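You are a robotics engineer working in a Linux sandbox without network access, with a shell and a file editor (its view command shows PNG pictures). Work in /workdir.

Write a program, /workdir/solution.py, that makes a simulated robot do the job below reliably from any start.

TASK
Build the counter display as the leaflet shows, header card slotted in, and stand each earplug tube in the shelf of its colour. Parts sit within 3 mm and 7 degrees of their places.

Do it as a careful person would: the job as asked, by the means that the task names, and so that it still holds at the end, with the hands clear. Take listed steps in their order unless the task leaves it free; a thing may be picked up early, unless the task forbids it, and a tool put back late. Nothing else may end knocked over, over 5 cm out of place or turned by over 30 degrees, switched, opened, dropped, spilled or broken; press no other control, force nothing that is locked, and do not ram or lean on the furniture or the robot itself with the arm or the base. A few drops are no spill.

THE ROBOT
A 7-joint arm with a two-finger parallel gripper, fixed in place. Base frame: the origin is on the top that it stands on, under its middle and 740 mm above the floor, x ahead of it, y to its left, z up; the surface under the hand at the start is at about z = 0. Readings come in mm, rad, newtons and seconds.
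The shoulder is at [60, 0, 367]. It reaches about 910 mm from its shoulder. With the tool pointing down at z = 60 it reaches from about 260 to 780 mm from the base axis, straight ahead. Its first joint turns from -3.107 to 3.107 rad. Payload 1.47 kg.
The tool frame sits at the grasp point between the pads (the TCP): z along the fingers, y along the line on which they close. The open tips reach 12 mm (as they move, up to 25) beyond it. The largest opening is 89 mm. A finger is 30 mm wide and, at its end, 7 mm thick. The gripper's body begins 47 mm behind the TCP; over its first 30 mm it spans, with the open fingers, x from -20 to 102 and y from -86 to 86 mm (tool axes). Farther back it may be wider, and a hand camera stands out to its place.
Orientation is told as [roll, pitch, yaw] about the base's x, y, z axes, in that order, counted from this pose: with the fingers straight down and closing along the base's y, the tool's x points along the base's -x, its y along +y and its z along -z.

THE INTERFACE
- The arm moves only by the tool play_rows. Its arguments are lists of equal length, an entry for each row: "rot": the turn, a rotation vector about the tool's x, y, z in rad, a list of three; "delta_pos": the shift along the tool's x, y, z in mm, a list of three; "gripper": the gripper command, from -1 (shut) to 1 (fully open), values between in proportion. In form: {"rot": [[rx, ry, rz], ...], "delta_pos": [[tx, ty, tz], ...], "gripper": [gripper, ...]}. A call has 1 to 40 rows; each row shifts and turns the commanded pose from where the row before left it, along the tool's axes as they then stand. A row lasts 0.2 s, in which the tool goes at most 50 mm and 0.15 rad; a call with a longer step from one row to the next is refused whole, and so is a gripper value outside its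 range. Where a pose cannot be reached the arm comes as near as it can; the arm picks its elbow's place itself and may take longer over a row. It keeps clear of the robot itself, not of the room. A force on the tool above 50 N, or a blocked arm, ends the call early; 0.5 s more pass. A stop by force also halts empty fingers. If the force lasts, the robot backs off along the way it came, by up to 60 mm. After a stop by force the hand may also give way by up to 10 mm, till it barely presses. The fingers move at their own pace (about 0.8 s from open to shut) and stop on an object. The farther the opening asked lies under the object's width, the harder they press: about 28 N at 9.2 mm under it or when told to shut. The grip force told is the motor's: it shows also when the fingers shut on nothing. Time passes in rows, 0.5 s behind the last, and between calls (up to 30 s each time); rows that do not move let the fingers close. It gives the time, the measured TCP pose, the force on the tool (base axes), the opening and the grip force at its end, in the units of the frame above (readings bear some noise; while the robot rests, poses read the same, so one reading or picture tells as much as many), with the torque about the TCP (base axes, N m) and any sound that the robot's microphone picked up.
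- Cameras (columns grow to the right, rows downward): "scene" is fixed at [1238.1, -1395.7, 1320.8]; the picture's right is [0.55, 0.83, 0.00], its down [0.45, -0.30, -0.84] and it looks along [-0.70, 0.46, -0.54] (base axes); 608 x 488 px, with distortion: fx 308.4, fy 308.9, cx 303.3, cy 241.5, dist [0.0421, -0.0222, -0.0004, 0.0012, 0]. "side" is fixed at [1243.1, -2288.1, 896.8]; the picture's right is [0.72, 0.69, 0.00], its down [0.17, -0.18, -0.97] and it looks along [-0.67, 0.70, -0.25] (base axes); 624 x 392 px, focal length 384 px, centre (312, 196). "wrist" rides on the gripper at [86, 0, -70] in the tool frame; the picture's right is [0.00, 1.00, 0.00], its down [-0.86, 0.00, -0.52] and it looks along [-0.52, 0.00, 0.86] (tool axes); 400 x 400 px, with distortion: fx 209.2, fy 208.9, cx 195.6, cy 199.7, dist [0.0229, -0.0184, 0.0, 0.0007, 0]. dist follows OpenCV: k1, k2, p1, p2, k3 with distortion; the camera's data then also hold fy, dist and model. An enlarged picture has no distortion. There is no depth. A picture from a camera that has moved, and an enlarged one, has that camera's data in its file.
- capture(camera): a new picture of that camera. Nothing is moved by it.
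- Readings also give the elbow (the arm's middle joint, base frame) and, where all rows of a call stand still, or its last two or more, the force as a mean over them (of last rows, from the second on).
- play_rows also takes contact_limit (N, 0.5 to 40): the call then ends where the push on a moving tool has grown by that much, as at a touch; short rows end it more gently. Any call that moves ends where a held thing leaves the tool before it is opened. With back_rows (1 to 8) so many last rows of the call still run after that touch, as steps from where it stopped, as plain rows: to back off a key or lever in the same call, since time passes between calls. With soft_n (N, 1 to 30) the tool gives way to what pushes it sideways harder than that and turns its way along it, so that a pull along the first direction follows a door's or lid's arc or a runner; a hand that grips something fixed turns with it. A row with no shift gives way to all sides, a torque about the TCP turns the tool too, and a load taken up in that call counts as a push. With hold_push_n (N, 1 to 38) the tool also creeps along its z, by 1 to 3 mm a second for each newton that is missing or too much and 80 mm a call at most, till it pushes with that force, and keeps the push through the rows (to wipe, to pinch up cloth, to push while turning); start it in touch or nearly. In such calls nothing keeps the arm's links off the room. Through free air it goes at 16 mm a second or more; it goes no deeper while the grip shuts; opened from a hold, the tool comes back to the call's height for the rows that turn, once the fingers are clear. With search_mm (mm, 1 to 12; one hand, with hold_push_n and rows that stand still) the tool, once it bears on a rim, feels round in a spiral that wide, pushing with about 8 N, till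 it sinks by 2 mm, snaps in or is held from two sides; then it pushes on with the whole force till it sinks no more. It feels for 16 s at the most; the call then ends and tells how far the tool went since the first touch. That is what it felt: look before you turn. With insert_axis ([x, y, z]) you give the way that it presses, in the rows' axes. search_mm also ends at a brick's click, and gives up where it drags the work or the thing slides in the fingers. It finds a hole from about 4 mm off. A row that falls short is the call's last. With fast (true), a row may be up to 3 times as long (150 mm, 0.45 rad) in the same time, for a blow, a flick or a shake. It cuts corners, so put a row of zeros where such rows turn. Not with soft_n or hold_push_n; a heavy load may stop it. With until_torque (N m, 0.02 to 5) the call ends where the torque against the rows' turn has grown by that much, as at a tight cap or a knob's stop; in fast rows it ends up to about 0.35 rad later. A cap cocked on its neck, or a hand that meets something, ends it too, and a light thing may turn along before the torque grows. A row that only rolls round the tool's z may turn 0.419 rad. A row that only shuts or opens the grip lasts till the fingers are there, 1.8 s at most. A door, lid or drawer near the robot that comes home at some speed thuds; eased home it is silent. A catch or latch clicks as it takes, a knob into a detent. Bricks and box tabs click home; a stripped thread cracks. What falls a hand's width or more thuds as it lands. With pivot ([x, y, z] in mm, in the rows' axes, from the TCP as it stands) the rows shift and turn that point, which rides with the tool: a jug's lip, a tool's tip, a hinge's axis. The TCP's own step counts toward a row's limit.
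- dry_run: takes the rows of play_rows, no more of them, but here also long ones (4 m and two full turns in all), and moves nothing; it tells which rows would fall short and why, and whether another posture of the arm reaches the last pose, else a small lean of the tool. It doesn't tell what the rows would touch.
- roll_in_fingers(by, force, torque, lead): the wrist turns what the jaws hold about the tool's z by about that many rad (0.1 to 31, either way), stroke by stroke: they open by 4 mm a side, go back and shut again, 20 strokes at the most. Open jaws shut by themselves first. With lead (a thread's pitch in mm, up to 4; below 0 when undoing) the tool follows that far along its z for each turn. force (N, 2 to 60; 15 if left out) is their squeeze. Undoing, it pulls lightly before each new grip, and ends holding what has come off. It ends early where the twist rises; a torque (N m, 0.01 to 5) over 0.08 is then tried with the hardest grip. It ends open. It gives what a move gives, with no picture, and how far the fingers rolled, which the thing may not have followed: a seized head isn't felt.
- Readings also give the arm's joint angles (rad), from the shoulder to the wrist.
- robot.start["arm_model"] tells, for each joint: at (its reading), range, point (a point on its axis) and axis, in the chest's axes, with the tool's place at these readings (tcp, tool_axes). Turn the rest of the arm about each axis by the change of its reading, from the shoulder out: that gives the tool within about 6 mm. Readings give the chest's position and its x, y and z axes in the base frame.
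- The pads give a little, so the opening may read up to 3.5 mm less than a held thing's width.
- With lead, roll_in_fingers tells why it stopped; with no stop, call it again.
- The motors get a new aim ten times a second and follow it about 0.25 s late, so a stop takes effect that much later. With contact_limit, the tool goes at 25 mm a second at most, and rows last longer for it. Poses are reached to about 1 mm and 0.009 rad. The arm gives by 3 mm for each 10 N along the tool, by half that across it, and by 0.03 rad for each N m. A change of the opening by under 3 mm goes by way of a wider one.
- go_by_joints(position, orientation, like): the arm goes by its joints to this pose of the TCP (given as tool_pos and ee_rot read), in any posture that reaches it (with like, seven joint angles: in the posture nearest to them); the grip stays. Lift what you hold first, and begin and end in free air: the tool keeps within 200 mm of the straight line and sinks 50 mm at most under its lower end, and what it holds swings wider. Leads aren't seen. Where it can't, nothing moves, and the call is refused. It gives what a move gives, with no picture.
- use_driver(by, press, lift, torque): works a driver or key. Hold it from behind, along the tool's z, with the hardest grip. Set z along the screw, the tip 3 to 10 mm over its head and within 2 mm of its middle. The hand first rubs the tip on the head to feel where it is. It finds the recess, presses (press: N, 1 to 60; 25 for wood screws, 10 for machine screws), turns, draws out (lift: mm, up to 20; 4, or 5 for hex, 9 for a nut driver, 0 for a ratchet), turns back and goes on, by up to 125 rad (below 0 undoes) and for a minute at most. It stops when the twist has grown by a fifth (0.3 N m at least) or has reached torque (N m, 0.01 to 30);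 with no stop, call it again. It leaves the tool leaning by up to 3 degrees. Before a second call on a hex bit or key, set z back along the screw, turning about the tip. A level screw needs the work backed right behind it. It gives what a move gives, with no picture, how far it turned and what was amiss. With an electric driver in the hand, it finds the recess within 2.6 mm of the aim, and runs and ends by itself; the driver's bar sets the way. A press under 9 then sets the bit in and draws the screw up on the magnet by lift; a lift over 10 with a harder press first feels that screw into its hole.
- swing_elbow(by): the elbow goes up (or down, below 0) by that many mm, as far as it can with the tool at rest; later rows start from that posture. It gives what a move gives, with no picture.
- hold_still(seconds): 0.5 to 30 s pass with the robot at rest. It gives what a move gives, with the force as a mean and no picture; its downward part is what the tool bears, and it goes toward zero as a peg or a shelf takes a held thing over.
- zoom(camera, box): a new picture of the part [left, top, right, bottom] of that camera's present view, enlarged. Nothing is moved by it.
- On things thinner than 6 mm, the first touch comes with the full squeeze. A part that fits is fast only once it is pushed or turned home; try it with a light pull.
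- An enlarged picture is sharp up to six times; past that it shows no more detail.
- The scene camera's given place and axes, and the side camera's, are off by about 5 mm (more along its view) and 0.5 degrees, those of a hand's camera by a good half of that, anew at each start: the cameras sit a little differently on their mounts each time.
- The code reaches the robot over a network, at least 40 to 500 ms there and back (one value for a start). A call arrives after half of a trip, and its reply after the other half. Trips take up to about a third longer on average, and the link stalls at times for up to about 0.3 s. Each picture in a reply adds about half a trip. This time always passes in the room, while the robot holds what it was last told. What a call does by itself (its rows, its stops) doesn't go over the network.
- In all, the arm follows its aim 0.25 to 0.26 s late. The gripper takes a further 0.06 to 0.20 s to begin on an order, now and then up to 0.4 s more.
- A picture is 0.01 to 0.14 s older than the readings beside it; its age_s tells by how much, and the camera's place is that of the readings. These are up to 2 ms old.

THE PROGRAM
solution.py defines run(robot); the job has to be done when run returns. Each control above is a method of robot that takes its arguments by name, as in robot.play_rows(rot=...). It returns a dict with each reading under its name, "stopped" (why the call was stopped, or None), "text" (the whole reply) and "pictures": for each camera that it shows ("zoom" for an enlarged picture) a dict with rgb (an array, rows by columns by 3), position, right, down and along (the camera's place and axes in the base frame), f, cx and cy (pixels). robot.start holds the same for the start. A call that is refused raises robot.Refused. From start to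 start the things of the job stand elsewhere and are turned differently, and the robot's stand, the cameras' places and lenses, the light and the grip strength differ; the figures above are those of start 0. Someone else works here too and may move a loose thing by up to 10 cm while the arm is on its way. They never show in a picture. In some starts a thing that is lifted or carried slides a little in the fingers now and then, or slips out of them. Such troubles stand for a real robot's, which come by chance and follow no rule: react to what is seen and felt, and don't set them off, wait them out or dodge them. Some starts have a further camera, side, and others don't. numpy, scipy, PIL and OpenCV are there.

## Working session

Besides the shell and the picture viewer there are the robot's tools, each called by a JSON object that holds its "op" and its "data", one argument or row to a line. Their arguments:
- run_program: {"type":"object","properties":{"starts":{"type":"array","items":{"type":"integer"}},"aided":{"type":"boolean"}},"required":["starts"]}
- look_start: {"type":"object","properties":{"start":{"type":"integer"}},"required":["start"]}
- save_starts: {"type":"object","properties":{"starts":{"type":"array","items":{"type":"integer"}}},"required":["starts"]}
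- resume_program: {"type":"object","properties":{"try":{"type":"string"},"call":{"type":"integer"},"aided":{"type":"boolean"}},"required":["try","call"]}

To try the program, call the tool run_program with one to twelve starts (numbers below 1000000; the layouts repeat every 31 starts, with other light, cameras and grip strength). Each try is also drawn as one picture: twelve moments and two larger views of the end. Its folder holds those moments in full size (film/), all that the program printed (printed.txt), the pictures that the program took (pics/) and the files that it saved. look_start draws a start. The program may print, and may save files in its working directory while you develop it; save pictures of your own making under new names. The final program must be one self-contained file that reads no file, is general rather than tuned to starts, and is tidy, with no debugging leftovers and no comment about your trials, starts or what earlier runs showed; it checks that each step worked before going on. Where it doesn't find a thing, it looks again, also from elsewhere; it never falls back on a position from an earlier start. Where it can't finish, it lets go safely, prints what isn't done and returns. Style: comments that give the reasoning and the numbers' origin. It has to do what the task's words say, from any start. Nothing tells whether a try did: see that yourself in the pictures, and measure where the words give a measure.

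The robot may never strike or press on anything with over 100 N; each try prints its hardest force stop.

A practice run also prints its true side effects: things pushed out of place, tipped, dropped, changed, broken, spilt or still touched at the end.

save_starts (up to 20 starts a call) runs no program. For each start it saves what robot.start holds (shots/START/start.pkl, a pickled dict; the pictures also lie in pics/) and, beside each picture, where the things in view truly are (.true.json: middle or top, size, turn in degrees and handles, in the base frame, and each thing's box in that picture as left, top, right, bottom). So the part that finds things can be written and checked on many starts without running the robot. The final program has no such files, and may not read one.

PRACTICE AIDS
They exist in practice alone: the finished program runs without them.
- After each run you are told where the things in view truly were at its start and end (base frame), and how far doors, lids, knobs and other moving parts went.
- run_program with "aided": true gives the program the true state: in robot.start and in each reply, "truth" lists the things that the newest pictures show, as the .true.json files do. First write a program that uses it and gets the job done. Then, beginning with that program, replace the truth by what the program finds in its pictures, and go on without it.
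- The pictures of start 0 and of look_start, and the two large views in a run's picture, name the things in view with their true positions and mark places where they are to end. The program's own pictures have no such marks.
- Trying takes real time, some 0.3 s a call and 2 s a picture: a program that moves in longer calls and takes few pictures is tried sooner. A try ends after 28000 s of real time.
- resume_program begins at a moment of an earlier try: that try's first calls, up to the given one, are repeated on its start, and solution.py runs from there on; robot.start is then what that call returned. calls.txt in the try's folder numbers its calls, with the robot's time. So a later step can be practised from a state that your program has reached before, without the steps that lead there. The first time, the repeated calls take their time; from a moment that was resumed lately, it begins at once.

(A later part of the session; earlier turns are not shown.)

```bash
cd /workdir && cat src/h_work.py
```

```text
# ---------------------------------------------------------------------------
# Moving about and looking
# ---------------------------------------------------------------------------
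class Scout:
    """Takes the hand from place to place and keeps the world up to date from what it sees."""

    def __init__(self, robot):
        self.robot, self.arm = robot, Arm(robot)
        self.raw = robot.start["pictures"]["wrist"]
        self.lens = Lens(self.raw, self.arm.tool)
        self.world, self.surveys = None, 0
        self.held, self.hold = None, None  # the thing in the fingers, and how it sits there

    def moving_boxes(self):
        """The hand and what it holds, in the tool's frame, with room for that to slide by 15 mm."""
        boxes = hand_boxes(self.arm.opening)
        for slide in (0, 15) if self.held else ():
            boxes += self.held.boxes.at(pose(slide * EZ) @ inv(self.hold.tool))
        return boxes

    def obstacles(self):
        """Before the board is known, anything may stand on the table; a lost part may still be where it was."""
        if not self.world:
            return ROBOT_BOXES + TABLE.grown(200)
        lost = [part.boxes.at(part.last) for part in self.world.parts if part.pose is None and part.last is not None]
        return sum(lost, self.world.solids(self.held) + self.world.floor)

    def room(self, tools, enough):
        """How far the hand and its load stay from everything, for each of the tool's poses."""
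        return self.moving_boxes().clearance(tools, self.obstacles(), enough)

    def ladder(self, T, q):
        """Poses and postures above this one, as far up as the way is free; the high ones lie nearer mid-reach."""
        heights = np.array([0, 25, 55, 90, 140, 200])
        inward = unit(T[:3, 3] * [1, 1, 0]) * np.clip(480 - np.hypot(*T[:2, 3]), -100, 100) / 400
        rungs = np.array([shifted(T, h * EZ + max(0, h - 90) * inward) for h in heights])
        postures = np.tile(q, (len(rungs), 1))
        reached = self.arm.kinematics.solve(rungs, postures, np.arange(len(rungs)), WITHOUT_SWING)
        room = self.room(rungs, 2.5)
        free = np.logical_and.accumulate(reached & (room > room[0] - 1.5) | (heights == 0))
        return heights[free], rungs[free], postures[free]

    def travel(self, target):
        """Straight up, over by the joints and straight down, no higher than is needed to pass everything by 15 mm."""
        arm, kinematics = self.arm, self.arm.kinematics
        (goal,), (reached,) = kinematics.inverse(target)
        if not reached:
            raise NoWay("a pose is out of reach")
        moving, obstacles, most = self.moving_boxes(), self.obstacles(), 1.0
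        (rises, up, starts), (falls, down, ends) = self.ladder(arm.aim, arm.joints), self.ladder(target, goal)
        for pair in sorted(np.ndindex(len(up), len(down)), key=lambda pair: rises[pair[0]] + falls[pair[1]]):
            a, b = starts[pair[0]], ends[pair[1]]
            way = kinematics.forward(np.linspace(a, b, 3 + int(np.abs(b - a).max() / 0.03)))[0]
            if (room := moving.clearance(way, obstacles, 15).min()) > most:
                most, (i, j) = room, pair
            if most >= 15:
                break
        if most == 1.0:
            raise NoWay("there is no free way")
        if i:
            arm.glide(*up[1:i + 1])
        # Short stretches keep the arm's own way close to the one that was checked.
        for q in np.linspace(arm.joints, ends[j], 1 + int(np.ceil(np.abs((ends[j] - arm.joints) / STRETCH).max())))[1:-1]:
            arm.jump(kinematics.forward(q[None])[0][0], q)
        arm.jump(down[j], ends[j])
        if j:
            arm.glide(*down[j - 1::-1])

    def picture(self, around=None):
        """The wrist camera's whole view or, enlarged, the part around some points."""
        self.arm.play([], rest=1)  # a picture may be older than the last move
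        size = np.array(self.raw["rgb"].shape[1::-1])
        low, high = np.zeros(2), size
        if around is not None:
            local = apply(inv(self.arm.tool @ self.lens.mount), around)
            pixels = local[:, :2] / np.maximum(local[:, 2:], 1) * self.raw["f"] + [self.raw["cx"], self.raw["cy"]]
            pixels = np.clip(pixels, 0, size)
            width = np.clip(np.ptp(pixels, axis=0).max() + 50, 100, size.min())
            low = np.clip((pixels.min(0) + pixels.max(0) - width) / 2, 0, size - width)
            high = low + width
        reply = self.robot.zoom(camera="wrist", box=[int(v) for v in (*low, *high)])
        return Picture(reply["pictures"]["zoom"], self.lens, self.arm.tool, self.arm.opening)

    def view(self, camera, target, headings=None, around=None):
        """A picture of the target from about the given place, or None if the hand can't get there."""
        headings = np.arange(16) * np.pi / 8 if headings is None else headings
        axes = np.array([tool_axes(heading, tilt) for heading in headings for tilt in np.arange(-0.3, 1.01, 0.13)])
        outward = unit(camera * [1, 1, 0]) * np.sign(480 - np.hypot(*camera[:2]))
        for shift in range(0, 200, 30):
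            tools = np.array([pose(camera + shift * outward - R @ self.lens.mount[:3, 3], R) for R in axes])
            # The fingers fill the lower part of the picture, so the target is put above its middle.
            seen = unit(np.array([apply(inv(tool @ self.lens.mount), target) for tool in tools]))
            off = np.arccos(np.clip(seen @ unit(np.array([0, -0.25, 1])), -1, 1))
            q, reached = self.arm.kinematics.inverse(tools)
            free = self.moving_boxes().clearance(tools, self.obstacles() + ROBOT_BOXES.grown(10), 18) >= 18
            cost = np.where(reached & free & (off < 0.35) & (q[:, 3] > 0.6) & (q[:, 3] < 3.05),
                            3 * off + np.abs(q[:, 2]) + 0.15 * np.abs(q - self.arm.joints).sum(1), np.inf)
            if cost.min() < np.inf:
                try:
                    self.travel(tools[cost.argmin()])
                    return self.picture(around)
                except NoWay:
                    continue
        return None

    def views(self, board, pairs, **options):
        """Pictures for pairs of a camera's place and a target in the board's frame."""
        pictures = [self.view(apply(board, camera), apply(board, target), **options) for camera, target in pairs]
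        return [picture for picture in pictures if picture]

    def overview(self, board, shift=0.0):
        """Two rows of places above the board, from which everything is seen from several sides."""
        places = ((330, -170), (330, 70), (140, 70), (140, -170), (-60, -170), (-60, 70), (-260, 70), (-220, -60))
        return self.views(board, [((x + shift, y + shift / 2, 390), (0.95 * x, 0.5 * y - 20, 0)) for x, y in places])

    def get_bearings(self):
        """Finds the board, measures the camera's mounting on it, reads the leaflet and finds the loose things."""
        self.arm.open_to(FULL_OPENING)
        self.arm.move(shifted(self.arm.aim, max(0, 400 - self.arm.aim[2, 3]) * EZ))
        pictures, board = [], None
        for bearings in ((0.7, 0.0, -0.7), (-1.4, -0.35, 0.35, 1.4), (2.1, -2.1)):
            for bearing in bearings:
                self.travel(pose((60 + 330 * np.cos(bearing), 330 * np.sin(bearing), 400), tool_axes(bearing, 0.5)))
                pictures.append(self.picture())
            self.lens.balance(pictures)
            board = find_board(pictures)
            if board is not None:
                break
        else:
            raise Failed("the board was not found")
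        self.world = world = World(self.arm.kinematics, board)
        pictures += self.overview(board)
        # The mounting error turns with the hand, so views of the plinth from four sides show it.
        close = []
        for heading in np.arange(-1, 3) * np.pi / 2:
            close += self.views(board, [((20 + 90 * np.cos(heading), -50 + 70 * np.sin(heading), 300), (20, -60, 20))],
                                headings=turn_of(board)[2] + heading + np.array([-0.3, 0, 0.3]),
                                around=apply(board, block(-130, 170, -140, 90, 11, 27)))
        world.board = world.plinth = fit(pictures + close, BOARD_SHAPES + PLINTH_SHAPES, board, SLIDING, (10, 5, 3, 2),
                                         ROBOT_BOXES, (4, 4, 6, 0.008, 0.008, 0.008), 4).pose
        self.check_plinth(close, world.hiding())
        for shift in (50, -50, None):
            hiding = world.hiding(leaflet=False)
            leaflet = find_leaflet(pictures, world.board, hiding)
            order = leaflet is not None and read_order(pictures, leaflet, hiding)
            if order:
                world.follow(leaflet, order)
                return self.locate(pictures)
            if shift:
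                pictures += self.views(world.board, [((x + shift, -40, 330), (x, 230, 70)) for x in (-90, 90)])
        raise Failed("the leaflet could not be read")

    def survey(self):
        """Looks everything over anew, each time from somewhat other places."""
        self.surveys += 1
        self.arm.open_to(FULL_OPENING)
        pictures = self.overview(self.world.board, (45, 0, -45)[self.surveys % 3])
        self.check_plinth(pictures, self.world.hiding(), 2.5)
        self.locate(pictures)

    def locate(self, pictures):
        """Finds the loose shelves and tubes that are not where they were, and a side or the card if it has been lost."""
        world = self.world
        for thing in world.loose():
            if not still_there(pictures, thing, world.hiding(thing)):
                thing.lose()
        lost = [plate for plate in world.sides + [world.card] if plate.pose is None]
        for plate in lost:
            plate.pose = self.find_plate(plate, pictures)
        loose = [thing for thing in world.shelves + world.tubes if thing.pose is None]
        space = grid(np.arange(-480, 520, 7.0), np.arange(-330, 290, 7.0), np.arange(6, 150, 8.0)).reshape(-1, 3)
        search = ColourSearch(pictures, world.hiding(), apply(world.board, space))
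        for drawing in DRAWINGS[:2] + [STEP_DRAWINGS]:
            search.explain(apply(world.leaflet, drawing))
        for thing in world.shelves + world.tubes + [world.card]:
            if thing.pose is not None:
                search.explain(apply(thing.pose, thing.corners), COLOURS.index(thing.colour.replace("navy", "blue")))
        for thing in loose:
            thing.pose = search.find(thing, world.match)
        for thing in lost + loose:
            if thing.pose is not None and (thing.pose[2, 2] < 0.9999 or thing.last is not None):
                self.look_closely(thing)

    def find_plate(self, plate, pictures):
        """A side or the card is sought by its edges: where it was, where it may stand, and fallen over."""
        world = self.world
        hiding = world.hiding()
        for other in world.sides:  # so that one side isn't taken for the other
            hiding += NOTHING if other.pose is None else other.boxes.at(other.pose).grown(6)
        search = EdgeSearch(pictures, plate, hiding)
        standing = np.array([plate.last, *world.holders(plate), *world.seats(plate)[0]]).repeat(600, 0)
        noise = search.random.normal(size=(2, len(standing), 3)) * search.random.uniform(size=(len(standing), 1))
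        standing = moved(standing, 10 * noise[0], 0.12 * noise[1], placed(standing, plate.marks).mean(1))
        fits = [search.best(standing, 4.0)] + [search.best(tumbled(plate, spread + self.surveys), 7.0) for spread in (50, 110)]
        if not (seen := max((seen for seen in fits if plausible(search, seen)), key=lambda seen: seen.score, default=None)):
            return None
        if plate is world.card and seen.pose[:3, 0] @ plate.last[:3, 0] < 0:
            seen = seen._replace(pose=seen.pose @ pose(axes=turn(EZ * np.pi)))  # it topples without turning round
        return seen.pose

    def look_closely(self, thing):
        """For a thing that leans or has fallen: its exact pose, and on which side its cap or its holes are."""
        middle, height = apply(thing.pose, thing.marks.mean(0)), 150 + np.ptp(thing.corners, axis=0).max() / 2
        pictures = [self.view(middle + (*offset, height), middle, around=apply(thing.pose, thing.corners))
                    for offset in circle(75, 3)]
        if pictures := [picture for picture in pictures if picture]:
            search = EdgeSearch(pictures, thing, self.world.hiding(thing))
            seen = max((self.world.match(search, T, 5.0) for T in thing.lookalikes(thing.pose)), key=lambda seen: seen.score)
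            thing.pose = seen.pose if plausible(search, seen) else None

    def check_plinth(self, pictures, hiding, noise=0.0):
        """The board can slide on the table, and the plinth has some play between its corner blocks."""
        world, leeway = self.world, (3, 3, 0.1, 1e-4, 1e-4, 0.01)
        board = fit(pictures, BOARD_SHAPES, world.board, leeway, (5, 3, 1.5), hiding)
        plinth = fit(pictures, PLINTH_SHAPES, world.plinth, leeway, (5, 3, 1.5), hiding)
        world.shift(board.pose if board.share > 0.5 and gap(board.pose, world.board)[0] > noise + 1 else world.board,
                    plinth.pose if plinth.share > 0.4 and gap(plinth.pose, world.plinth)[0] > noise else world.plinth)
```

```bash
cd /workdir && cat src/c_boxes.py src/d_vision.py src/d_wedges.py
```

```text
# ---------------------------------------------------------------------------
# Solids.  Everything that can be touched or can hide something is a set of boxes.
# ---------------------------------------------------------------------------
SIGNS = np.array(list(itertools.product((-1.0, 1.0), repeat=3)))


class Boxes:
    def __init__(self, poses, halves):
        self.poses, self.halves = np.reshape(poses, (-1, 4, 4)), np.reshape(halves, (-1, 3))

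    @staticmethod
    def of(*spans):
        """From (x0, x1, y0, y1, z0, z1) for each box."""
        spans = np.reshape(spans, (-1, 3, 2)).astype(float)
        return Boxes([pose(s.mean(1)) for s in spans], np.abs(spans[..., 1] - spans[..., 0]) / 2)

    def at(self, T):
        return Boxes(T @ self.poses, self.halves)

    def grown(self, by):
        return Boxes(self.poses, self.halves + by)

    def __add__(self, other):
        return Boxes(np.concatenate([self.poses, other.poses]), np.concatenate([self.halves, other.halves]))

    def corners(self):
        return np.array([apply(T, SIGNS * half) for T, half in zip(self.poses, self.halves)])

    def distance(self, points):
        """From each point to each box; below zero inside."""
        local = np.einsum("nji,...nj->...ni", self.poses[:, :3, :3], points[..., None, :] - self.poses[:, :3, 3])
        over = np.abs(local) - self.halves
        return np.linalg.norm(np.maximum(over, 0), axis=-1) + np.minimum(over.max(-1), 0)

    def clearance(self, placements, others, enough=30.0):
        """The least gap to the other boxes for each placement of these, by separating axes."""
        poses = np.asarray(placements)[:, None] @ self.poses
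        radius = np.linalg.norm(self.halves, axis=1)[:, None]
        k, m, n = np.nonzero(others.distance(poses[..., :3, 3]) - radius < enough)
        A, B = poses[k, m, :3, :3].transpose(0, 2, 1), others.poses[n, :3, :3].transpose(0, 2, 1)
        axes = unit(np.concatenate([A, B, np.cross(A[:, :, None], B[:, None]).reshape(-1, 9, 3)], 1))
        apart = (np.abs(axes @ (poses[k, m, :3, 3] - others.poses[n, :3, 3])[..., None])
                 - np.abs(axes @ A.transpose(0, 2, 1)) @ self.halves[m, :, None]
                 - np.abs(axes @ B.transpose(0, 2, 1)) @ others.halves[n, :, None])[..., 0]
        apart[np.linalg.norm(axes, axis=2) < 0.5] = -np.inf  # parallel edges give no axis
        least = np.full(len(poses), float(enough))
        np.minimum.at(least, k, apart.max(1))
        return least


NOTHING = Boxes([], [])


def finger_boxes(opening):
    """Pads and links in the tool's frame, as measured in the cameras' pictures."""
    inner, tip = opening / 2, tip_reach(opening)
    return Boxes.of(*[(-half, half, side * inner, side * (inner + thick), tip - low, tip - high)
                      for side in (-1, 1)
                      for half, thick, low, high in ((15.5, 7.5, 0, 39), (9, 15, 8, 40), (14, 20, 38, 53),
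                                                     (14, 34, 53, 66), (15, max(42, 68 - inner), 63, 100))])


# The gripper's body, the box at its back, the camera with its stalk, and the wrist.
HAND_BODY = Boxes.of((-27, 27, -53, 53, -47, -85), (-40, 40, -56, 56, -85, -180), (-58, -30, -30, 30, -83, -123),
                     (72, 108, -18, 18, -60, -100), (30, 92, -13, 13, -88, -138), (-46, 46, -46, 46, -180, -295))


def hand_boxes(opening):
    return finger_boxes(opening) + HAND_BODY


# ---------------------------------------------------------------------------
# Pictures.  Only the wrist camera is used: it can go close, and its mounting
# error can be measured, since it stays the same however the hand is turned.
# ---------------------------------------------------------------------------
DIRECTIONS, FULL_EDGE = 8, 63  # in which a picture's edges are sorted; the strength of a perfect one


def ramp(value, middle, width):
    return np.clip(0.5 + (value - middle) / width, 0, 1)


class Lens:
    """What all pictures share: the camera's pose on the tool and the colour cast."""

    def __init__(self, data, tool):
        axes = Rotation.from_matrix(np.array([data["right"], data["down"], data["along"]]).T).as_matrix()
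        self.nominal = inv(tool) @ pose(data["position"], axes)
        self.mount, self.cast = self.nominal, np.zeros(2)

    def balance(self, pictures):
        """The table is grey and fills much of the view: its colour is the cast."""
        chroma = np.concatenate([p.chroma[p.light > 4] for p in pictures])
        for reach in (0.25, 0.12, 0.08, 0.08):
            self.cast = np.median(chroma[np.abs(chroma - self.cast).max(1) < reach], 0)
        for picture in pictures:
            picture.maps.clear()


class Picture:
    def __init__(self, data, lens, tool, opening):
        self.lens, self.tool, self.f = lens, tool, data["f"]
        self.centre = np.array([data["cx"], data["cy"]]) - 0.5  # counted from the first pixel's middle
        self.rgb = cv2.GaussianBlur(data["rgb"].astype(np.float32), (0, 0), 0.6)
        self.light, self.maps = np.log(self.rgb.mean(2) + 5), {}
        self.hand = finger_boxes(opening).at(tool)

    @property
    def chroma(self):
        logs = np.log(self.rgb + 5)  # the offset keeps the grain of black things from counting as colour
        return logs[..., [0, 2]] - logs[..., 1:2]

    @property
    def camera(self):
        return self.tool @ self.lens.mount

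    def project(self, points):
        """Pixels and depths."""
        p = apply(inv(self.camera), points)
        return self.centre + self.f * p[..., :2] / np.maximum(p[..., 2:], 1.0), p[..., 2]

    def feature(self, name):
        """A map that runs from 0 to 1 with how much a pixel looks like the named material.

        The limits lie midway between the materials' colours in log(R/G) and log(B/G)."""
        if name not in self.maps:
            r, b = np.moveaxis(self.chroma - self.lens.cast.astype(np.float32), 2, 0)
            self.maps[name] = {
                "red": lambda: ramp(np.minimum(r - 0.5, r + 0.6 * b - 0.38), 0, 0.2),
                "green": lambda: ramp(np.minimum.reduce([-r - 0.5 * b - 0.58, -r - 0.2, 0.1 - b]), 0, 0.16),
                "blue": lambda: ramp(np.minimum.reduce([b - r - 0.28, b - 0.08, 0.04 - r]), 0, 0.2),
                "wood": lambda: ramp(np.minimum.reduce([r - b - 0.25, r - 0.05, 0.25 - r - 0.6 * b]), 0, 0.16),
                "navy": lambda: ramp(np.minimum(np.median(self.light) - self.light - 0.5, b - r + 0.1), 0, 0.2),
                "warm": lambda: (self.rgb[..., 0] - self.rgb[..., 2]) / 60,
                "cold": lambda: (self.rgb[..., 2] - self.rgb[..., 0]) / 60,
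                "brown": lambda: r / 0.12,
                "dark": lambda: -self.light / 0.35,
            }[name]().astype(np.float32)
        return self.maps[name]

    def edge_strength(self, reach):
        """For each direction, a map of how much more of an edge there is within `reach` pixels than all round.

        The maps are kept in bytes, with FULL_EDGE for a perfect edge, since there are many of them."""
        reach = int(round(1.6 ** round(np.log(reach) / np.log(1.6)))) if reach > 0.8 else 0
        if "edges" not in self.maps:
            logs = np.log(self.rgb + 12)
            gx, gy = (cv2.Sobel(logs, -1, *order, scale=1 / 8) for order in ((1, 0), (0, 1)))
            angles = 2 * np.pi * np.arange(DIRECTIONS, dtype=np.float32)[:, None, None] / DIRECTIONS
            power = (gx ** 2 + gy ** 2).sum(2)
            aligned = (np.cos(angles) * (gy ** 2 - gx ** 2).sum(2) - np.sin(angles) * 2 * (gx * gy).sum(2)) / (power + 1e-9)
            strength = ramp(aligned, 0.7, 0.4) * np.sqrt(power) / (np.sqrt(power) + 0.03)
            self.maps["edges"] = np.rint(FULL_EDGE * strength).astype(np.uint8)
        if reach not in self.maps:
            disc = cv2.getStructuringElement(cv2.MORPH_ELLIPSE, (2 * (reach // 2) + 1,) * 2)
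            near = [cv2.GaussianBlur(cv2.dilate(layer, disc).astype(np.float32), (0, 0), 0.5 + reach / 2)
                    for layer in self.maps["edges"]]
            above = np.array([layer - cv2.blur(layer, (6 * reach + 15,) * 2) for layer in near])
            self.maps[reach] = np.rint(above * (2 - 0.5 ** reach)).astype(np.int8)
        return self.maps[reach]

    @staticmethod
    def read(image, pixels, outside=np.nan):
        """The image's values at any pixels."""
        places = np.moveaxis(pixels[..., ::-1], -1, 0)
        if image.ndim == 3:
            return np.stack([Picture.read(image[..., c], pixels, outside) for c in range(image.shape[2])], -1)
        return ndimage.map_coordinates(image, places, order=1, cval=outside, prefilter=False)

    def depths(self, boxes):
        """The depth, for each pixel, of the nearest of the boxes and the hand itself."""
        boxes, size = boxes + self.hand, np.array(self.light.shape[::-1])
        nearest = np.full(self.light.shape, 1e4, np.float32)
        nearest[int(max(0, self.centre[1] + 0.64 * self.f)):] = 0  # the camera's own housing
        for T, half, corners in zip(boxes.poses, boxes.halves, boxes.corners()):
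            pixels, depth = self.project(corners)
            low, high = (np.clip(edge, 0, size).astype(int) for edge in (pixels.min(0), pixels.max(0) + 2))
            if depth.max() < 1 or (high <= low).any():
                continue
            view = (inv(T) @ self.camera).astype(np.float32)
            u, v = (((np.arange(low[i], high[i]) - self.centre[i]) / self.f).astype(np.float32) for i in (0, 1))
            enter, leave = 0, np.inf
            for row, reach in zip(view, half.astype(np.float32)):
                slope = 1 / (u * row[0] + v[:, None] * row[1] + row[2] + 1e-9)
                one, other = (-reach - row[3]) * slope, (reach - row[3]) * slope
                enter, leave = np.maximum(enter, np.minimum(one, other)), np.minimum(leave, np.maximum(one, other))
            window = nearest[low[1]:high[1], low[0]:high[0]]
            np.minimum(window, np.where(enter < leave, enter, np.inf), out=window)
        return ndimage.minimum_filter(nearest, 5)  # a little wider, for blur and small errors

    def outline(self, corners, spacing):
        """Points along the outline of a convex solid, and the outward directions in the picture."""
        pixels, depth = self.project(corners)
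        if depth.min() < 15:
            return np.zeros((0, 3)), np.zeros((0, 2))
        ring = cv2.convexHull(pixels.astype(np.float32), returnPoints=False)[:, 0]
        ring = np.append(ring, ring[0])
        run = np.append(0, np.cumsum(np.linalg.norm(np.diff(pixels[ring], axis=0), axis=1)))
        marks = np.arange(0.5, run[-1], max(2.0, spacing * self.f / depth.mean()))
        edge = np.searchsorted(run, marks) - 1
        share = ((marks - run[edge]) / (run[edge + 1] - run[edge]))[:, None]
        a, b = ring[edge], ring[edge + 1]
        return corners[a] + share * (corners[b] - corners[a]), unit(pixels[b] - pixels[a])[:, ::-1] * [1, -1]

    def edges(self, feature, pixels, outward, reach):
        """How far outward, within `reach` pixels, the feature ends; NaN where it doesn't."""
        offsets = np.arange(-np.ceil(reach) - 4, np.ceil(reach) + 5)
        line = pixels[:, None] + offsets[:, None] * outward[:, None]
        value, rgb = np.nan_to_num(self.read(self.feature(feature), line), nan=-99), self.read(self.rgb, line, 0)
        fall = np.where(value[:, 6:-2] > -99, value[:, 2:-6] - value[:, 6:-2], 0)
        steep = np.linalg.norm(rgb[:, 2:] - rgb[:, :-2], axis=2)
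        near = 1 - 0.4 * (offsets[4:-4] / (reach + 1)) ** 2
        best = (np.clip(fall, 0, 1) * near * steep[:, 3:-3] ** 0.3).argmax(1)
        # A colour limit is crossed off the true edge; the steepest change of the raw colour is not.
        around = best[:, None] + np.arange(1, 6)
        weight = np.take_along_axis(steep, around, 1) ** 3 + 1e-9
        found = (weight * offsets[around + 1]).sum(1) / weight.sum(1)
        return np.where(fall[np.arange(len(best)), best] > 0.4, found, np.nan)


class Fit(collections.namedtuple("Fit", "pose found sought")):
    """A pose, with how much of the thing's edges was found there and how much was sought."""

    @property
    def share(self):
        return self.found / np.maximum(self.sought, 1e-6)

    @property
    def score(self):
        return self.found - 0.08 * self.sought  # an edge that is missing counts against


def fit(pictures, shapes, guess, leeway, reaches=(6, 3, 1.5), hiding=NOTHING, lens_leeway=None, spacing=2.0):
    """Moves a thing so that its outlines lie on the edges in the pictures.

    shapes: (feature, corners of a convex solid in the thing's frame).
    leeway: how far the thing may be from the guess, along and about its own axes.
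    reaches: how far (mm) edges are sought, round by round.  With lens_leeway the camera's
    mounting error is fitted too.  Tells the pose and how much of the outline was found."""
    lens, T = pictures[0].lens, guess.copy()
    stiffness = 1 / np.append(leeway, [1e-6] * 6 if lens_leeway is None else lens_leeway) ** 2
    covers = [picture.depths(hiding) for picture in pictures]
    for reach in reaches:
        rows, misses, noises, sought = [], [], [], 0
        for picture, cover in zip(pictures, covers):
            for feature, corners in shapes:
                points, outward = picture.outline(apply(T, corners), spacing)
                pixels, depth = picture.project(points)
                seen = picture.read(cover, pixels, 0) > depth - 4
                if not seen.any():
                    continue
                points, outward, pixels, depth = points[seen], outward[seen], pixels[seen], depth[seen]
                scale = depth / picture.f
                found = picture.edges(feature, pixels, outward, max(2.0, reach / scale.mean()))
                # An edge point spans a plane with the camera; the outline's point has to lie in it.
                plane = np.column_stack([outward, -((outward * (pixels - picture.centre)).sum(1) + found) / picture.f])
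                plane, local = unit(plane), apply(inv(picture.camera), points)
                own = plane @ picture.camera[:3, :3].T @ guess[:3, :3]
                lever = (points - T[:3, 3]) @ guess[:3, :3]
                good = np.isfinite(found)
                rows.append(np.hstack([own, np.cross(lever, own), -plane, -np.cross(local, plane)])[good])
                misses.append((plane * local).sum(1)[good])
                noises.append(np.hypot(0.5 * scale, 0.15)[good])
                sought += len(points)
        if sum(map(len, misses)) < 8:
            return Fit(guess, 0, sought)
        rows, misses, noises = (np.concatenate(x) for x in (rows, misses, noises))
        offset, error = inv(guess) @ T, np.eye(4) if lens_leeway is None else inv(lens.nominal) @ lens.mount
        so_far = np.concatenate([offset[:3, 3], turn_of(offset), error[:3, 3], turn_of(error)])
        step = np.zeros(12)
        for slack in np.linspace(reach / 2, reach / 10, 6):
            # Neighbouring points err alike, so eight of them count as one.
            weight = 1 / (8 * noises ** 2) / (1 + ((misses + rows @ step) / np.hypot(slack, noises)) ** 2) ** 2
            step = -np.linalg.solve(rows.T * weight @ rows + np.diag(stiffness),
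                                    rows.T @ (weight * misses) + stiffness * so_far)
        T = guess @ pose(offset[:3, 3] + step[:3], turn(step[3:6]) @ offset[:3, :3])
        if lens_leeway is not None:
            lens.mount = lens.mount @ pose(step[6:9], turn(step[9:]))
    found = np.sum(np.abs(misses + rows @ step) < 2 * noises + 0.3)
    return Fit(T, found, sought)


# ---------------------------------------------------------------------------
# Matching a part's edges.  This needs no colour, so it also works in shade, for wood on wood,
# and for a thing that is half hidden between the fingers.
# ---------------------------------------------------------------------------
WIDE = 1000.0              # a face whose edges never seem to run together
FLAT = (1, 1, 0, 0, 0, 1)  # the freedom of a thing that slides on the table


def edge_points(starts, ends, faces, others, facing, spacing):
    """Rows of: point, direction, the normals of the two faces that meet there (as long as the faces are wide),
    the least and the most of them that face the eye when the edge shows, and the length that the point stands for."""
    rows = []
    for start, end, face, other, limits in zip(starts, ends, faces, others, np.broadcast_to(facing, (len(starts), 2))):
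        length = np.linalg.norm(end - start)
        count = int(np.ceil(length / spacing))
        rows += [[*start + (i + 0.5) / count * (end - start), *unit(end - start), *face, *other, *limits, length / count]
                 for i in range(count)]
    return np.array(rows, np.float32)


def walls(outline, z):
    """The sides of an anticlockwise outline: their starts, ends and outward normals."""
    starts = np.column_stack([outline, np.full(len(outline), z)])
    ends = np.roll(starts, -1, 0)
    return starts, ends, unit(np.cross(ends - starts, EZ))


def rim(outline, z, slopes, facing=(1, 2), spacing=3.0, widths=(WIDE, WIDE)):
    """An edge along the outline, between faces whose normals rise by these angles (degrees)."""
    starts, ends, outward = walls(outline, z)
    faces = [width * (np.cos(a) * outward + np.sin(a) * EZ) for a, width in zip(np.radians(slopes), widths)]
    return edge_points(starts, ends, *faces, facing, spacing)


def uprights(outline, low, high, spacing=3.0):
    """The edges up a prism's wall.  Where the wall is round, only its silhouette shows."""
    starts, _, after = walls(outline, low)
    before = np.roll(after, 1, 0)
    bend = np.cross(before, after)[:, 2]
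    return edge_points(starts, starts + (high - low) * EZ, WIDE * before, WIDE * after,
                       np.column_stack([1 + (bend < -0.6), 1 + (np.abs(bend) > 0.6)]), spacing)


def plate(outline, half, spacing, axes=np.eye(3)):
    """The edges of a plate, whose own x, y and z lie along the given axes."""
    outline = np.array(outline, float)
    rows = np.vstack([rim(outline, way * half, (0, way * 90), spacing=spacing, widths=(2 * half, WIDE)) for way in (1, -1)]
                     + [uprights(outline, -half, half, spacing)])
    rows[:, :12] = (rows[:, :12].reshape(-1, 3) @ axes).reshape(-1, 12)
    return rows


class EdgeSearch:
    """Rates poses of a thing by how well its edges lie on edges of the same direction in the pictures."""

    def __init__(self, pictures, thing, hiding=NOTHING, edges=None):
        self.pictures, self.thing, self.hiding = pictures, thing, hiding
        self.edges = thing.edges if edges is None else edges
        self.covers = [picture.depths(hiding) for picture in pictures]
        self.random = np.random.default_rng(0)

    def evidence(self, poses, reach):
        """For all poses at once: the length of edge (mm) that is found within `reach` mm, and the length sought."""
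        every = max(1, int(reach))
        edges, found, sought = self.edges[::every], np.zeros(len(poses)), np.zeros(len(poses))
        points, directions, *faces = (edges[:, i:i + 3].T.copy() for i in (0, 3, 6, 9))
        for picture, cover in zip(self.pictures, self.covers):
            views = (inv(picture.camera) @ poses).astype(np.float32)
            pixels = picture.project(placed(poses[::1 + len(poses) // 50], self.thing.corners))[0].reshape(-1, 2)
            if (pixels.max(0) < 0).any() or (pixels.min(0) > cover.shape[::-1]).any():
                continue
            distance = max(60, np.median(views[:, 2, 3]))
            strength = picture.edge_strength(reach * picture.f / distance)
            for batch in np.array_split(np.arange(len(poses)), 1 + len(poses) * len(edges) // 30000):
                R, t = views[batch, :3, :3].transpose(1, 0, 2).copy(), views[batch, :3, 3].T[..., None]
                eye = -(R * t).sum(0)
                one, other = ((eye @ face - (face * points).sum(0)) / distance for face in faces)  # the faces' seeming widths
                facing = (one > 0).astype(np.int8) + (other > 0)
                shown = np.flatnonzero((facing >= edges[:, 12]) & (facing <= edges[:, 13]))
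                x, y, depth = (R @ points + t).reshape(3, -1).take(shown, 1)
                dx, dy, dz = (R @ directions).reshape(3, -1).take(shown, 1)
                x, y = x / np.maximum(depth, 1), y / np.maximum(depth, 1)
                dx, dy = dx - x * dz, dy - y * dz
                column, row = (np.rint(float(picture.centre[i]) + picture.f * v).astype(int) for i, v in enumerate((x, y)))
                seen = (column >= 0) & (column < cover.shape[1]) & (row >= 0) & (row < cover.shape[0]) & (depth > 15)
                pixel, (which, edge) = (row * cover.shape[1] + column) * seen, np.divmod(shown, len(edges))
                seen &= cover.take(pixel) > depth - 4
                length = seen * edges[:, 14].take(edge) * np.minimum(np.sqrt(dx * dx + dy * dy), 1) * every
                # The far edge of a face that is seen at a glance merges with the near one, and must not count again.
                length *= np.minimum(np.maximum(one, other).take(shown) / (2 * reach + 3 * distance / picture.f), 1) ** 2
                direction = np.rint(np.arctan2(dy, dx) * (DIRECTIONS / np.pi)).astype(int) % DIRECTIONS
                found[batch] += np.bincount(which, length * strength.take(direction * cover.size + pixel), len(batch))
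                sought[batch] += np.bincount(which, length, len(batch))
        return Fit(poses, found / FULL_EDGE, sought)

    def best(self, poses, reach, free=np.ones(6), axes=np.eye(3), penalty=lambda poses: 0):
        """Begins from the poses and, with a reach that shrinks to 0.3 mm, varies the best of them at random.

        free: how freely they shift along and turn about the given axes."""
        poses, free = np.reshape(poses, (-1, 4, 4)), np.asarray(free)
        for step in np.geomspace(reach, 0.3, 4 + int(3 * np.log(reach / 0.3))):
            fits = self.evidence(poses, step)
            order = np.argsort(penalty(poses) - fits.score)[:4000]
            best = Fit(*(field[order[0]] for field in fits))
            # Of poses that are alike only the best goes on, so that no one guess crowds out the others.
            cells = np.rint(placed(poses[order], self.thing.marks).reshape(len(order), -1) / (5 * step))
            unlike = np.sort(np.unique(cells, axis=0, return_index=True)[1])[:int(min(200, 8 + 50 * step))]
            poses = np.repeat(poses[order[unlike]], max(24, 300 // len(unlike)), 0)
            noise = self.random.normal(0, 0.4 * step, (2, len(poses), 3))
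            noise[:, ::len(poses) // len(unlike)] = 0
            spin = np.einsum("nij,nj->ni", poses[:, :3, :3], noise[1] / self.thing.sway)
            poses = moved(poses, (noise[0] * free[:3]) @ axes.T, (spin @ axes * free[3:]) @ axes.T,
                          placed(poses, self.thing.marks).mean(1))
        return best
```

```bash
cd /workdir && cat src/e_parts.py src/f_find.py
```

```text
# ---------------------------------------------------------------------------
# The parts.  Sizes are measured from close-up pictures of them.  The board's frame has
# its origin on the table under the plinth's middle, x to the right and y to the leaflet.
# ---------------------------------------------------------------------------
COLOURS = ("red", "green", "blue")
BOARD_TOP, PLINTH_TOP, SLOT_FLOOR = 11.0, 27.0, 16.0
SLOT_X = 75.0                                     # of the plinth's, the shelves' and the card's slots
STEPS = ((-46.0, 24.0), (-8.0, 49.0), (30.0, 74.0))  # a side's tabs (y) and the steps under them (z)
FORK_Y, FORK_FLOOR, NOTCH_TOP = 57.0, 100.0, 22.0
HOLES_X, HOLE_DEPTH, HOLE_RADIUS = (-40.0, 0.0, 40.0), 12.0, 9.8
SHELF_HALF = np.array([90.0, 17.0, 7.5])
TUBE_RADIUS, TUBE_HALF, TUBE_SEAM = 9.0, 23.5, 10.5
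SIDE_HOLDERS_X, CARD_HOLDER = (-170.0, -250.0), (-210.0, 112.0)


def block(*span):
    return Boxes.of(span).corners()[0]


def prism(outline, low, high):
    return np.array([(x, y, z) for x, y in outline for z in (low, high)])


def circle(radius, count=24):
    angles = np.arange(count) * 2 * np.pi / count
    return radius * np.column_stack([np.cos(angles), np.sin(angles)])


SHELF_OUTLINE = np.array([circle(3, 12)[(3 * k + i) % 12] + corner * (SHELF_HALF[:2] - 3)
                          for k, corner in enumerate(((1, 1), (-1, 1), (-1, -1), (1, -1))) for i in range(4)])
BOARD = (-340, 340, -140, 140, 0, BOARD_TOP)
RACKS = ((110.5, 321, -126.4, -94, BOARD_TOP, 21.6), (-299.7, -131.2, -126.4, -94, BOARD_TOP, 21.6))
HOLDERS = tuple((x - 12, x + 12, -73, 73, BOARD_TOP, 21) for x in SIDE_HOLDERS_X) + (
    (-260, -158, 102, 123, BOARD_TOP, 23),)
PLINTH = (-95, 95, -80, 80, BOARD_TOP, PLINTH_TOP)
FITTINGS = Boxes.of(*RACKS, *HOLDERS, PLINTH, (-105, 105, -90, 90, BOARD_TOP, 19))
BOARD_SHAPES = [("warm", block(*BOARD[:4], BOARD_TOP - 0.1, BOARD_TOP))] + [("cold", block(*r)) for r in RACKS]
PLINTH_SHAPES = [("brown", block(*PLINTH))] + [
    ("dark", block(x - 3.7, x + 3.7, -66.3, 66.3, PLINTH_TOP - 0.6, PLINTH_TOP - 0.5)) for x in (-SLOT_X, SLOT_X)]
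ROBOT_BOXES = Boxes.of((-150, 139, -134, 217, 0, 104), (8, 112, -52, 52, 104, 430))  # its plate and column
TABLE = Boxes.of((-1500, 1500, -1500, 1500, -100, 0))
WALL = Boxes.of((-900, 900, 390, 490, 0, 1200))

# The leaflet's frame: origin where its sheet, leaning back by 30 degrees, would meet the table.
SHEET = pose(axes=turn(EX * np.pi / 3))
LEAFLET_BOXES = Boxes.of((-211, 211, 4, 306, -8, 0)).at(SHEET) + Boxes.of((-211, 211, 5, 197, 0, 6))
DRAWINGS = [apply(SHEET, prism(outline, -0.1, 0)) for outline in (
    ((60, 17), (141, 17), (141, 86), (60, 86)),                            # the display from above
    ((-137, 37), (-93, 17), (-64, 39), (-68, 77), (-114, 93), (-121, 68)),  # the finished display
    ((-197, 220), (-140, 197), (-105, 224), (-162, 249)))]                 # the plinth
STEP_DRAWINGS = apply(SHEET, block(-205, 205, 100, 280, -0.1, 0))
DRAWN_ROWS = (31.5, 48.0, 64.5)  # of the three shelves in the view from above, front to back


class Thing:
    """A loose part: its pose is None while it isn't known; `last` is where it last stood in a holder or left the hand.

    boxes, corners, edges: its solid, its convex hull and its edges.
    marks: a few points that tell its poses apart; inside: points that show its colour.
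    sway: the lever (mm) with which a turn about each of its axes shows.
    depth: how far it goes down from where it may first touch the display."""
    swing = 0.06     # by about how much it turns when it slides in the fingers
    steepest = 0.85  # the most that the tool may lean when it sets the thing in
    sure = 0.3       # the share of its edges that shows when it is there; a wrong place gives half of that
    unseen_slide = 0.0

    def __init__(self, colour):
        self.colour, self.pose, self.last, self.placed = colour, None, None, False
        self.put_downs = 0

    def lose(self):
        self.pose, self.placed = None, False

    def alike(self, T):
        """The poses that can't be told from T."""
        return T[None]

    def lookalikes(self, T):
        """The poses that only a close look tells from T."""
        return [T]

    def __str__(self):
        return f"{self.colour} {type(self).__name__.lower()}"


class Side(Thing):
    """Origin in the middle of its foot, x across its thickness, y towards the post."""
    boxes = Boxes.of(*[(-2.5, 2.5, y - 19, 65, 0, z) for y, z in STEPS],
                     *[(-2.5, 2.5, y - 8, y + 8, z, z + 14) for y, z in STEPS], (-2.5, 2.5, 49, 65, 74, 130))
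    corners = prism(((-65, 0), (65, 0), (65, 130), (49, 130), (-65, 33)), -2.5, 2.5)[:, [2, 0, 1]]
    edges = plate([(-65, 0), (65, 0), (65, 130), (59, 130), (59, 100), (55, 100), (55, 130), (49, 130)] + [
        (y + dy, z + dz) for y, z in STEPS[::-1]
        for dy, dz in ((19, 0), (8, 0), (8, 12), (6, 14), (-6, 14), (-8, 12), (-8, 0), (-19, 0))],
        2.5, 2.5, np.array([EY, EZ, EX]))
    marks, sway = np.array([(0, -65, 0), (0, 65, 0), (0, 57, 130.0)]), np.array([80, 65, 65])
    inside = np.array([(0, y, z) for y in np.linspace(-55, 55, 8) for z in (8, 30 + 0.5 * y)])
    depth, seated_within, steepest = PLINTH_TOP - SLOT_FLOOR, 4.0, 1.25


class Card(Thing):
    """Origin in the middle of its foot, the print facing -y."""
    boxes = Boxes.of((-95, 95, -1.5, 1.5, 12, 80), (-50, 50, -1.5, 1.5, 0, 12))
    corners = prism(((-95, 12), (-50, 0), (50, 0), (95, 12), (95, 80), (-95, 80)), -1.5, 1.5)[:, [0, 2, 1]]
    edges = plate([(x * way, z) for way in (1, -1) for x, z in (
        (50, 0), (50, 12), (72, 12), (72, 22), (78, 22), (78, 12), (95, 12), (95, 80))[::way]],
        1.5, 4.0, np.array([EX, EZ, -EY]))
    marks, sway = np.array([(-95, 0, 60), (95, 0, 60), (0, 0, 0.0)]), np.array([40, 95, 95])
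    inside = grid(np.linspace(-80, 80, 9), [0], (18, 26, 72, 76)).reshape(-1, 3)  # between the lines of print
    depth, seated_within = 40.0, 3.5
    unseen_slide = 23.0  # the hand's camera sees it edgeways, and can't tell how far down it hangs

    def __str__(self):
        return "header card"


class Shelf(Thing):
    """Origin in its middle, x along it, the holes facing +z."""
    boxes = Boxes([np.eye(4)], [SHELF_HALF])
    corners = prism(SHELF_OUTLINE, -SHELF_HALF[2], SHELF_HALF[2])
    edges = np.vstack([plate(SHELF_OUTLINE, SHELF_HALF[2], 3.0)]
                      + [rim(circle(HOLE_RADIUS) + (x, 0), SHELF_HALF[2] - 1, (90, 90)) for x in HOLES_X])
    marks, sway = np.array([(-90, 0, -10), (90, 0, -10), (0, 0, 20.0)]), np.array([17, 90, 90])
    inside = grid(np.linspace(-86, 86, 9), (-13, 0, 13), [SHELF_HALF[2] - 1]).reshape(-1, 3)
    depth, seated_within = 14.0, 2.5
    length, rests = EX, (0.0, 0.0, 0.0, np.pi / 2)  # its long axis; turns about y in which a search by colour begins

    def alike(self, T):
        return np.array([T, T @ pose(axes=turn(EZ * np.pi))])

    def lookalikes(self, T):
        """A coloured strip may be any of its long faces, level or rolled."""
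        return [T @ pose(axes=turn(EX * i * np.pi / 8)) for i in range(16)]


class Tube(Thing):
    """Origin in the middle of its body, z towards the cap with its ring."""
    boxes = (Boxes([level(0, 0, i * np.pi / 3) for i in range(3)], [(8.5, 4.9, TUBE_HALF)] * 3)  # a hexagon
             + Boxes.of((-4, 4, -4, 4, TUBE_HALF, TUBE_HALF + 7)))
    corners = prism(circle(TUBE_RADIUS), -TUBE_HALF, TUBE_HALF)
    edges = np.vstack([uprights(circle(TUBE_RADIUS), -22.5, 22.2),
                       rim(circle(8.0), -23.5, (-90, -45)), rim(circle(TUBE_RADIUS), -22.5, (-45, 0), (1, 1)),
                       rim(circle(7.5), 23.7, (90, 45)), rim(circle(TUBE_RADIUS), 22.2, (45, 0), (1, 1)),
                       *[rim(circle(TUBE_RADIUS), TUBE_SEAM + z, (0, 0)) for z in (-0.6, 0.6)]])
    marks, sway = np.outer((-TUBE_HALF, TUBE_HALF), EZ), np.array([20, 20, np.inf])
    inside = np.vstack([prism(circle(6.5, 4), -20, 20), prism(circle(6.5, 4), -7, 7), prism([(0, 0)], -14, 14)])
    depth, seated_within, sure, swing = HOLE_DEPTH, 5.0, 0.4, 0.25
    length, rests = EZ, (0.0, 0.0, 0.9, np.pi / 2)

    def alike(self, T):
        """Turned about its axis; if it leans or lies, beginning where its y is level."""
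        first = np.arctan2(T[2, 1], T[2, 0]) if abs(T[2, 2]) < 0.98 else 0.0
        return np.array([T @ pose(axes=turn(EZ * (first + i * np.pi / 12))) for i in range(24)])

    def lookalikes(self, T):
        """Its cap may be at either end, but it can't stand on the ring."""
        return [guess for guess in (T, T @ pose(axes=turn(EX * np.pi))) if guess[2, 2] > -0.8]


# ---------------------------------------------------------------------------
# Finding things in sets of pictures
# ---------------------------------------------------------------------------
SLIDING = (20, 20, 0.1, 1e-4, 1e-4, 0.1)  # the leeway of a thing that lies flat


def seen_values(pictures, covers, images, points):
    """Each picture's value at the points, 0 where they are hidden or out of view."""
    values = []
    for picture, cover, image in zip(pictures, covers, images):
        pixels, depth = picture.project(points)
        column, row = (np.clip(pixels[..., i] + 0.5, 0, cover.shape[1 - i] - 1).astype(int) for i in (0, 1))
        seen = (np.abs(pixels[..., 0] - column) < 1) & (np.abs(pixels[..., 1] - row) < 1) & (depth > 15)
        seen &= cover[row, column] > depth - 3
        values.append(image[row, column] * (seen if image.ndim == 2 else seen[..., None]))
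    return values


def agreement(values):
    """From -1 to 1: how well the pictures that have a say agree; a lone one counts for little."""
    return sum(values) / (sum(np.abs(v) for v in values) + 1.2)


def find_board(pictures):
    """Slides the board's plan, wood with grey racks on it, over a map of where wood is seen."""
    cell, span = 6.0, np.arange(-1020, 1021, 6.0)
    points = grid(span, span, [BOARD_TOP])[:, :, 0]
    images = [(2 * p.feature("wood") - 1) * (1 - sum(p.feature(c) for c in COLOURS)) for p in pictures]
    wood = agreement(seen_values(pictures, [p.depths(ROBOT_BOXES) for p in pictures], images, points))
    window, best = grid(*[np.arange(-70, 71) * cell] * 2, [BOARD_TOP - 1])[:, :, 0], (0.0, None)
    for yaw in np.radians(np.arange(-180, 180, 4)):
        local = window @ turn(EZ * yaw)
        edge = Boxes.of(BOARD).distance(local)[..., 0]
        plan = np.where(edge < 0, 1.0, np.where(edge < 30, -2.0, 0.0))
        plan[(Boxes.of(*RACKS).distance(local + 5 * EZ) < 0).any(-1)] = -4.0
        match = cv2.filter2D(wood, -1, plan / np.abs(plan).sum(), borderType=cv2.BORDER_CONSTANT)
        if match.max() > best[0]:
            best = match.max(), level(*points.reshape(-1, 3)[match.argmax(), :2], yaw)
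    if best[0] < 0.15:
        return None
    board = fit(pictures, BOARD_SHAPES, best[1], SLIDING, (25, 15, 8, 5), ROBOT_BOXES, spacing=6)
    return board.pose if board.share > 0.2 else None


def find_leaflet(pictures, board, hiding):
    """Seeks the leaflet behind the board by its three darkest drawings."""
    inner = np.vstack([d.mean(0) + share * (d[::2] - d.mean(0)) for d in DRAWINGS for share in (0.3, 0.75)])
    outer = np.vstack([d.mean(0) + 1.35 * (d[::2] - d.mean(0)) for d in DRAWINGS])
    guesses = np.array([board @ level(*g) for g in grid(
        np.arange(-180, 181, 9), np.arange(130, 281, 7), np.arange(-0.24, 0.25, 0.08)).reshape(-1, 3)])
    front = [p for p in pictures if apply(inv(board @ level(0, 175, 0) @ SHEET), p.camera[:3, 3])[2] > 120]
    covers = [p.depths(hiding) for p in front]
    images = [np.clip(4 * (p.light - ndimage.maximum_filter(p.light, 45)) + 1.6, -1, 1) for p in front]

    def paper(points):
        return agreement(seen_values(front, covers, images, placed(guesses, points))).mean(1)

    if not front:
        return None
    guess = guesses[(paper(outer) - paper(inner)).argmax()]
    leaflet = fit(front, [("dark", d) for d in DRAWINGS], guess, SLIDING, (12, 8, 4, 3), hiding, spacing=4)
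    return leaflet.pose if leaflet.share > 0.4 else None


def read_order(pictures, leaflet, hiding):
    """The shelves' colours from front to back, as the leaflet's view from above shows them."""
    rows = apply(leaflet @ SHEET, grid(np.arange(68, 135, 4.0), DRAWN_ROWS, [0.0])[:, :, 0])
    images = [np.stack([p.feature(c) for c in COLOURS], -1) for p in pictures]
    counts = sum(seen_values(pictures, [p.depths(hiding) for p in pictures], images, rows)).sum(0)
    order = [COLOURS[i] for i in counts.argmax(1)]
    return order if len(set(order)) == 3 and (counts.max(1) > 0.6 * counts.sum(1) + 2).all() else None


class ColourSearch:
    """Finds shelves and tubes as the places that show their colour from every direction."""

    def __init__(self, pictures, hiding, space):
        self.pictures, self.hiding = pictures, hiding
        self.covers = [p.depths(hiding) for p in pictures]
        self.votes = []
        for picture in pictures:
            colours = np.stack([picture.feature(c) for c in COLOURS], -1)
            # A pixel of another part's colour has no say: that part may stand in front.
            self.votes.append(np.where(colours > 0.5, 1, np.where(colours.max(2, keepdims=True) > 0.5, 0, -1)).astype(np.int8))
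        self.space = space[self.score(space).max(1) > 0.2]
        self.random = np.random.default_rng(0)

    def score(self, points, channel=slice(None)):
        return agreement(seen_values(self.pictures, self.covers, [v[..., channel] for v in self.votes], points))

    def explain(self, corners, channel=slice(None)):
        """Colour inside this solid's outline is accounted for and points to nothing else."""
        for picture, vote in zip(self.pictures, self.votes):
            pixels, depth = picture.project(corners)
            if depth.min() > 15:
                mask = np.zeros(vote.shape[:2], np.uint8)
                cv2.fillConvexPoly(mask, cv2.convexHull(pixels.round().astype(np.int32)), 1)
                mask = cv2.dilate(mask, np.ones((5, 5))) > 0
                vote[mask, channel] = np.minimum(vote[mask, channel], 0)

    def guesses(self, thing):
        """Poses in which the thing would fill a patch of its colour, by a random search; none if there is no patch."""
        channel, count = COLOURS.index(thing.colour), 3000
        seeds = self.space[self.score(self.space, channel) > 0.3]
        if len(seeds) < 3:
            return []
        poses = np.tile(np.eye(4), (count, 1, 1))
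        poses[:, :3, :3] = (turn(np.outer(self.random.uniform(0, 2 * np.pi, count), EZ))
                            @ turn(np.outer(self.random.choice(thing.rests, count), EY)))
        poses[:, :3, 3] = self.random.choice(seeds, count)
        for spread in (8, 6, 5, 4, 3, 2, 1.5, 1, 0):
            points = placed(poses, thing.inside)
            scores = np.where(points[..., 2] > 0, self.score(points, channel), -1).mean(1)
            poses = np.repeat(poses[np.argsort(-scores)[:int(5 + 5 * spread)]], 16, 0)
            noise = self.random.normal(0, 0.6 * spread, (len(poses), 6))
            noise[::16] = 0
            poses[:, :3, :3] = poses[:, :3, :3] @ turn(noise[:, 3:] / np.maximum(thing.sway, 20))
            poses[:, :3, 3] += noise[:, :3]
        # The patch may be too high, since nothing is seen from below, and cut short by something of its colour.
        return [guess for T in poses[::16] for sunk, along in itertools.product((0, 5, 10), (0, -8, 8, -16, 16))
                for guess in thing.lookalikes(shifted(T, along * T[:3, :3] @ thing.length - sunk * EZ)) if scores.max() > 0.25]

    def find(self, thing, match):
        """The thing's pose or None.  `match` fits its edges; a patch that is something else is passed over."""
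        edges = EdgeSearch(self.pictures, thing, self.hiding)
        for _ in range(4):
            if not (guesses := self.guesses(thing)):
                break
            seen = match(edges, guesses, 4.0)
            real = plausible(edges, seen)
            self.explain(apply(seen.pose if real else guesses[0], thing.corners), COLOURS.index(thing.colour))
            if real:
                return seen.pose
        return None


def tumbled(plate, spread, count=100000):
    """Random poses in which a side or the card lies about flat, near where it was last known to be."""
    random, middle = np.random.default_rng(int(spread)), plate.marks.mean(0)
    normal = np.eye(3)[np.ptp(plate.corners, axis=0).argmin()]
    poses = np.array([pose(axes=turning(normal, way * EZ)) @ pose(-middle) for way in (1, -1)])[random.integers(2, size=count)]
    leans = 0.12 * random.standard_cauchy((count, 1)) * unit(random.normal(size=(count, 3)) * [1, 1, 0])
    poses = moved(moved(poses, 0, np.outer(random.uniform(0, 2 * np.pi, count), EZ), np.zeros(3)), 0, leans, np.zeros(3))
    poses[:, :2, 3] += apply(plate.last, middle)[:2] + random.normal(0, spread, (count, 2))
    poses[:, 2, 3] += random.uniform(0, PLINTH_TOP, count) - placed(poses, plate.corners)[..., 2].min(1)
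    return poses


def apart(thing, A, B):
    """How far the thing moves from the one pose to the other."""
    return np.linalg.norm(apply(A, thing.marks) - apply(B, thing.marks), axis=1).max()


def plausible(search, seen):
    """What is real shows its edges and its colour, and rests on something."""
    thing, points = search.thing, apply(seen.pose, search.thing.edges[:, :3])
    return (seen.share > 0.6 * thing.sure and points[:, 2].min() > -5 and (search.hiding + TABLE).distance(points).min() < 7
            and coloured_share(search.pictures, thing, seen.pose, search.hiding) > 0.45)


def still_there(pictures, thing, hiding):
    seen = EdgeSearch(pictures, thing, hiding).best(thing.pose, 2.5, FLAT)
    return (seen.share > 0.7 * thing.sure and apart(thing, seen.pose, thing.pose) < 3
            and coloured_share(pictures, thing, seen.pose, hiding) > 0.6)


def coloured_share(pictures, thing, T, hiding):
    """How much of what should be seen of the thing shows its colour."""
    covers, points = [p.depths(hiding) for p in pictures], apply(T, thing.inside)
    seen = sum(seen_values(pictures, covers, [np.ones(p.light.shape) for p in pictures], points)).sum()
    return sum(seen_values(pictures, covers, [p.feature(thing.colour) for p in pictures], points)).sum() / seen if seen else 1.0
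```

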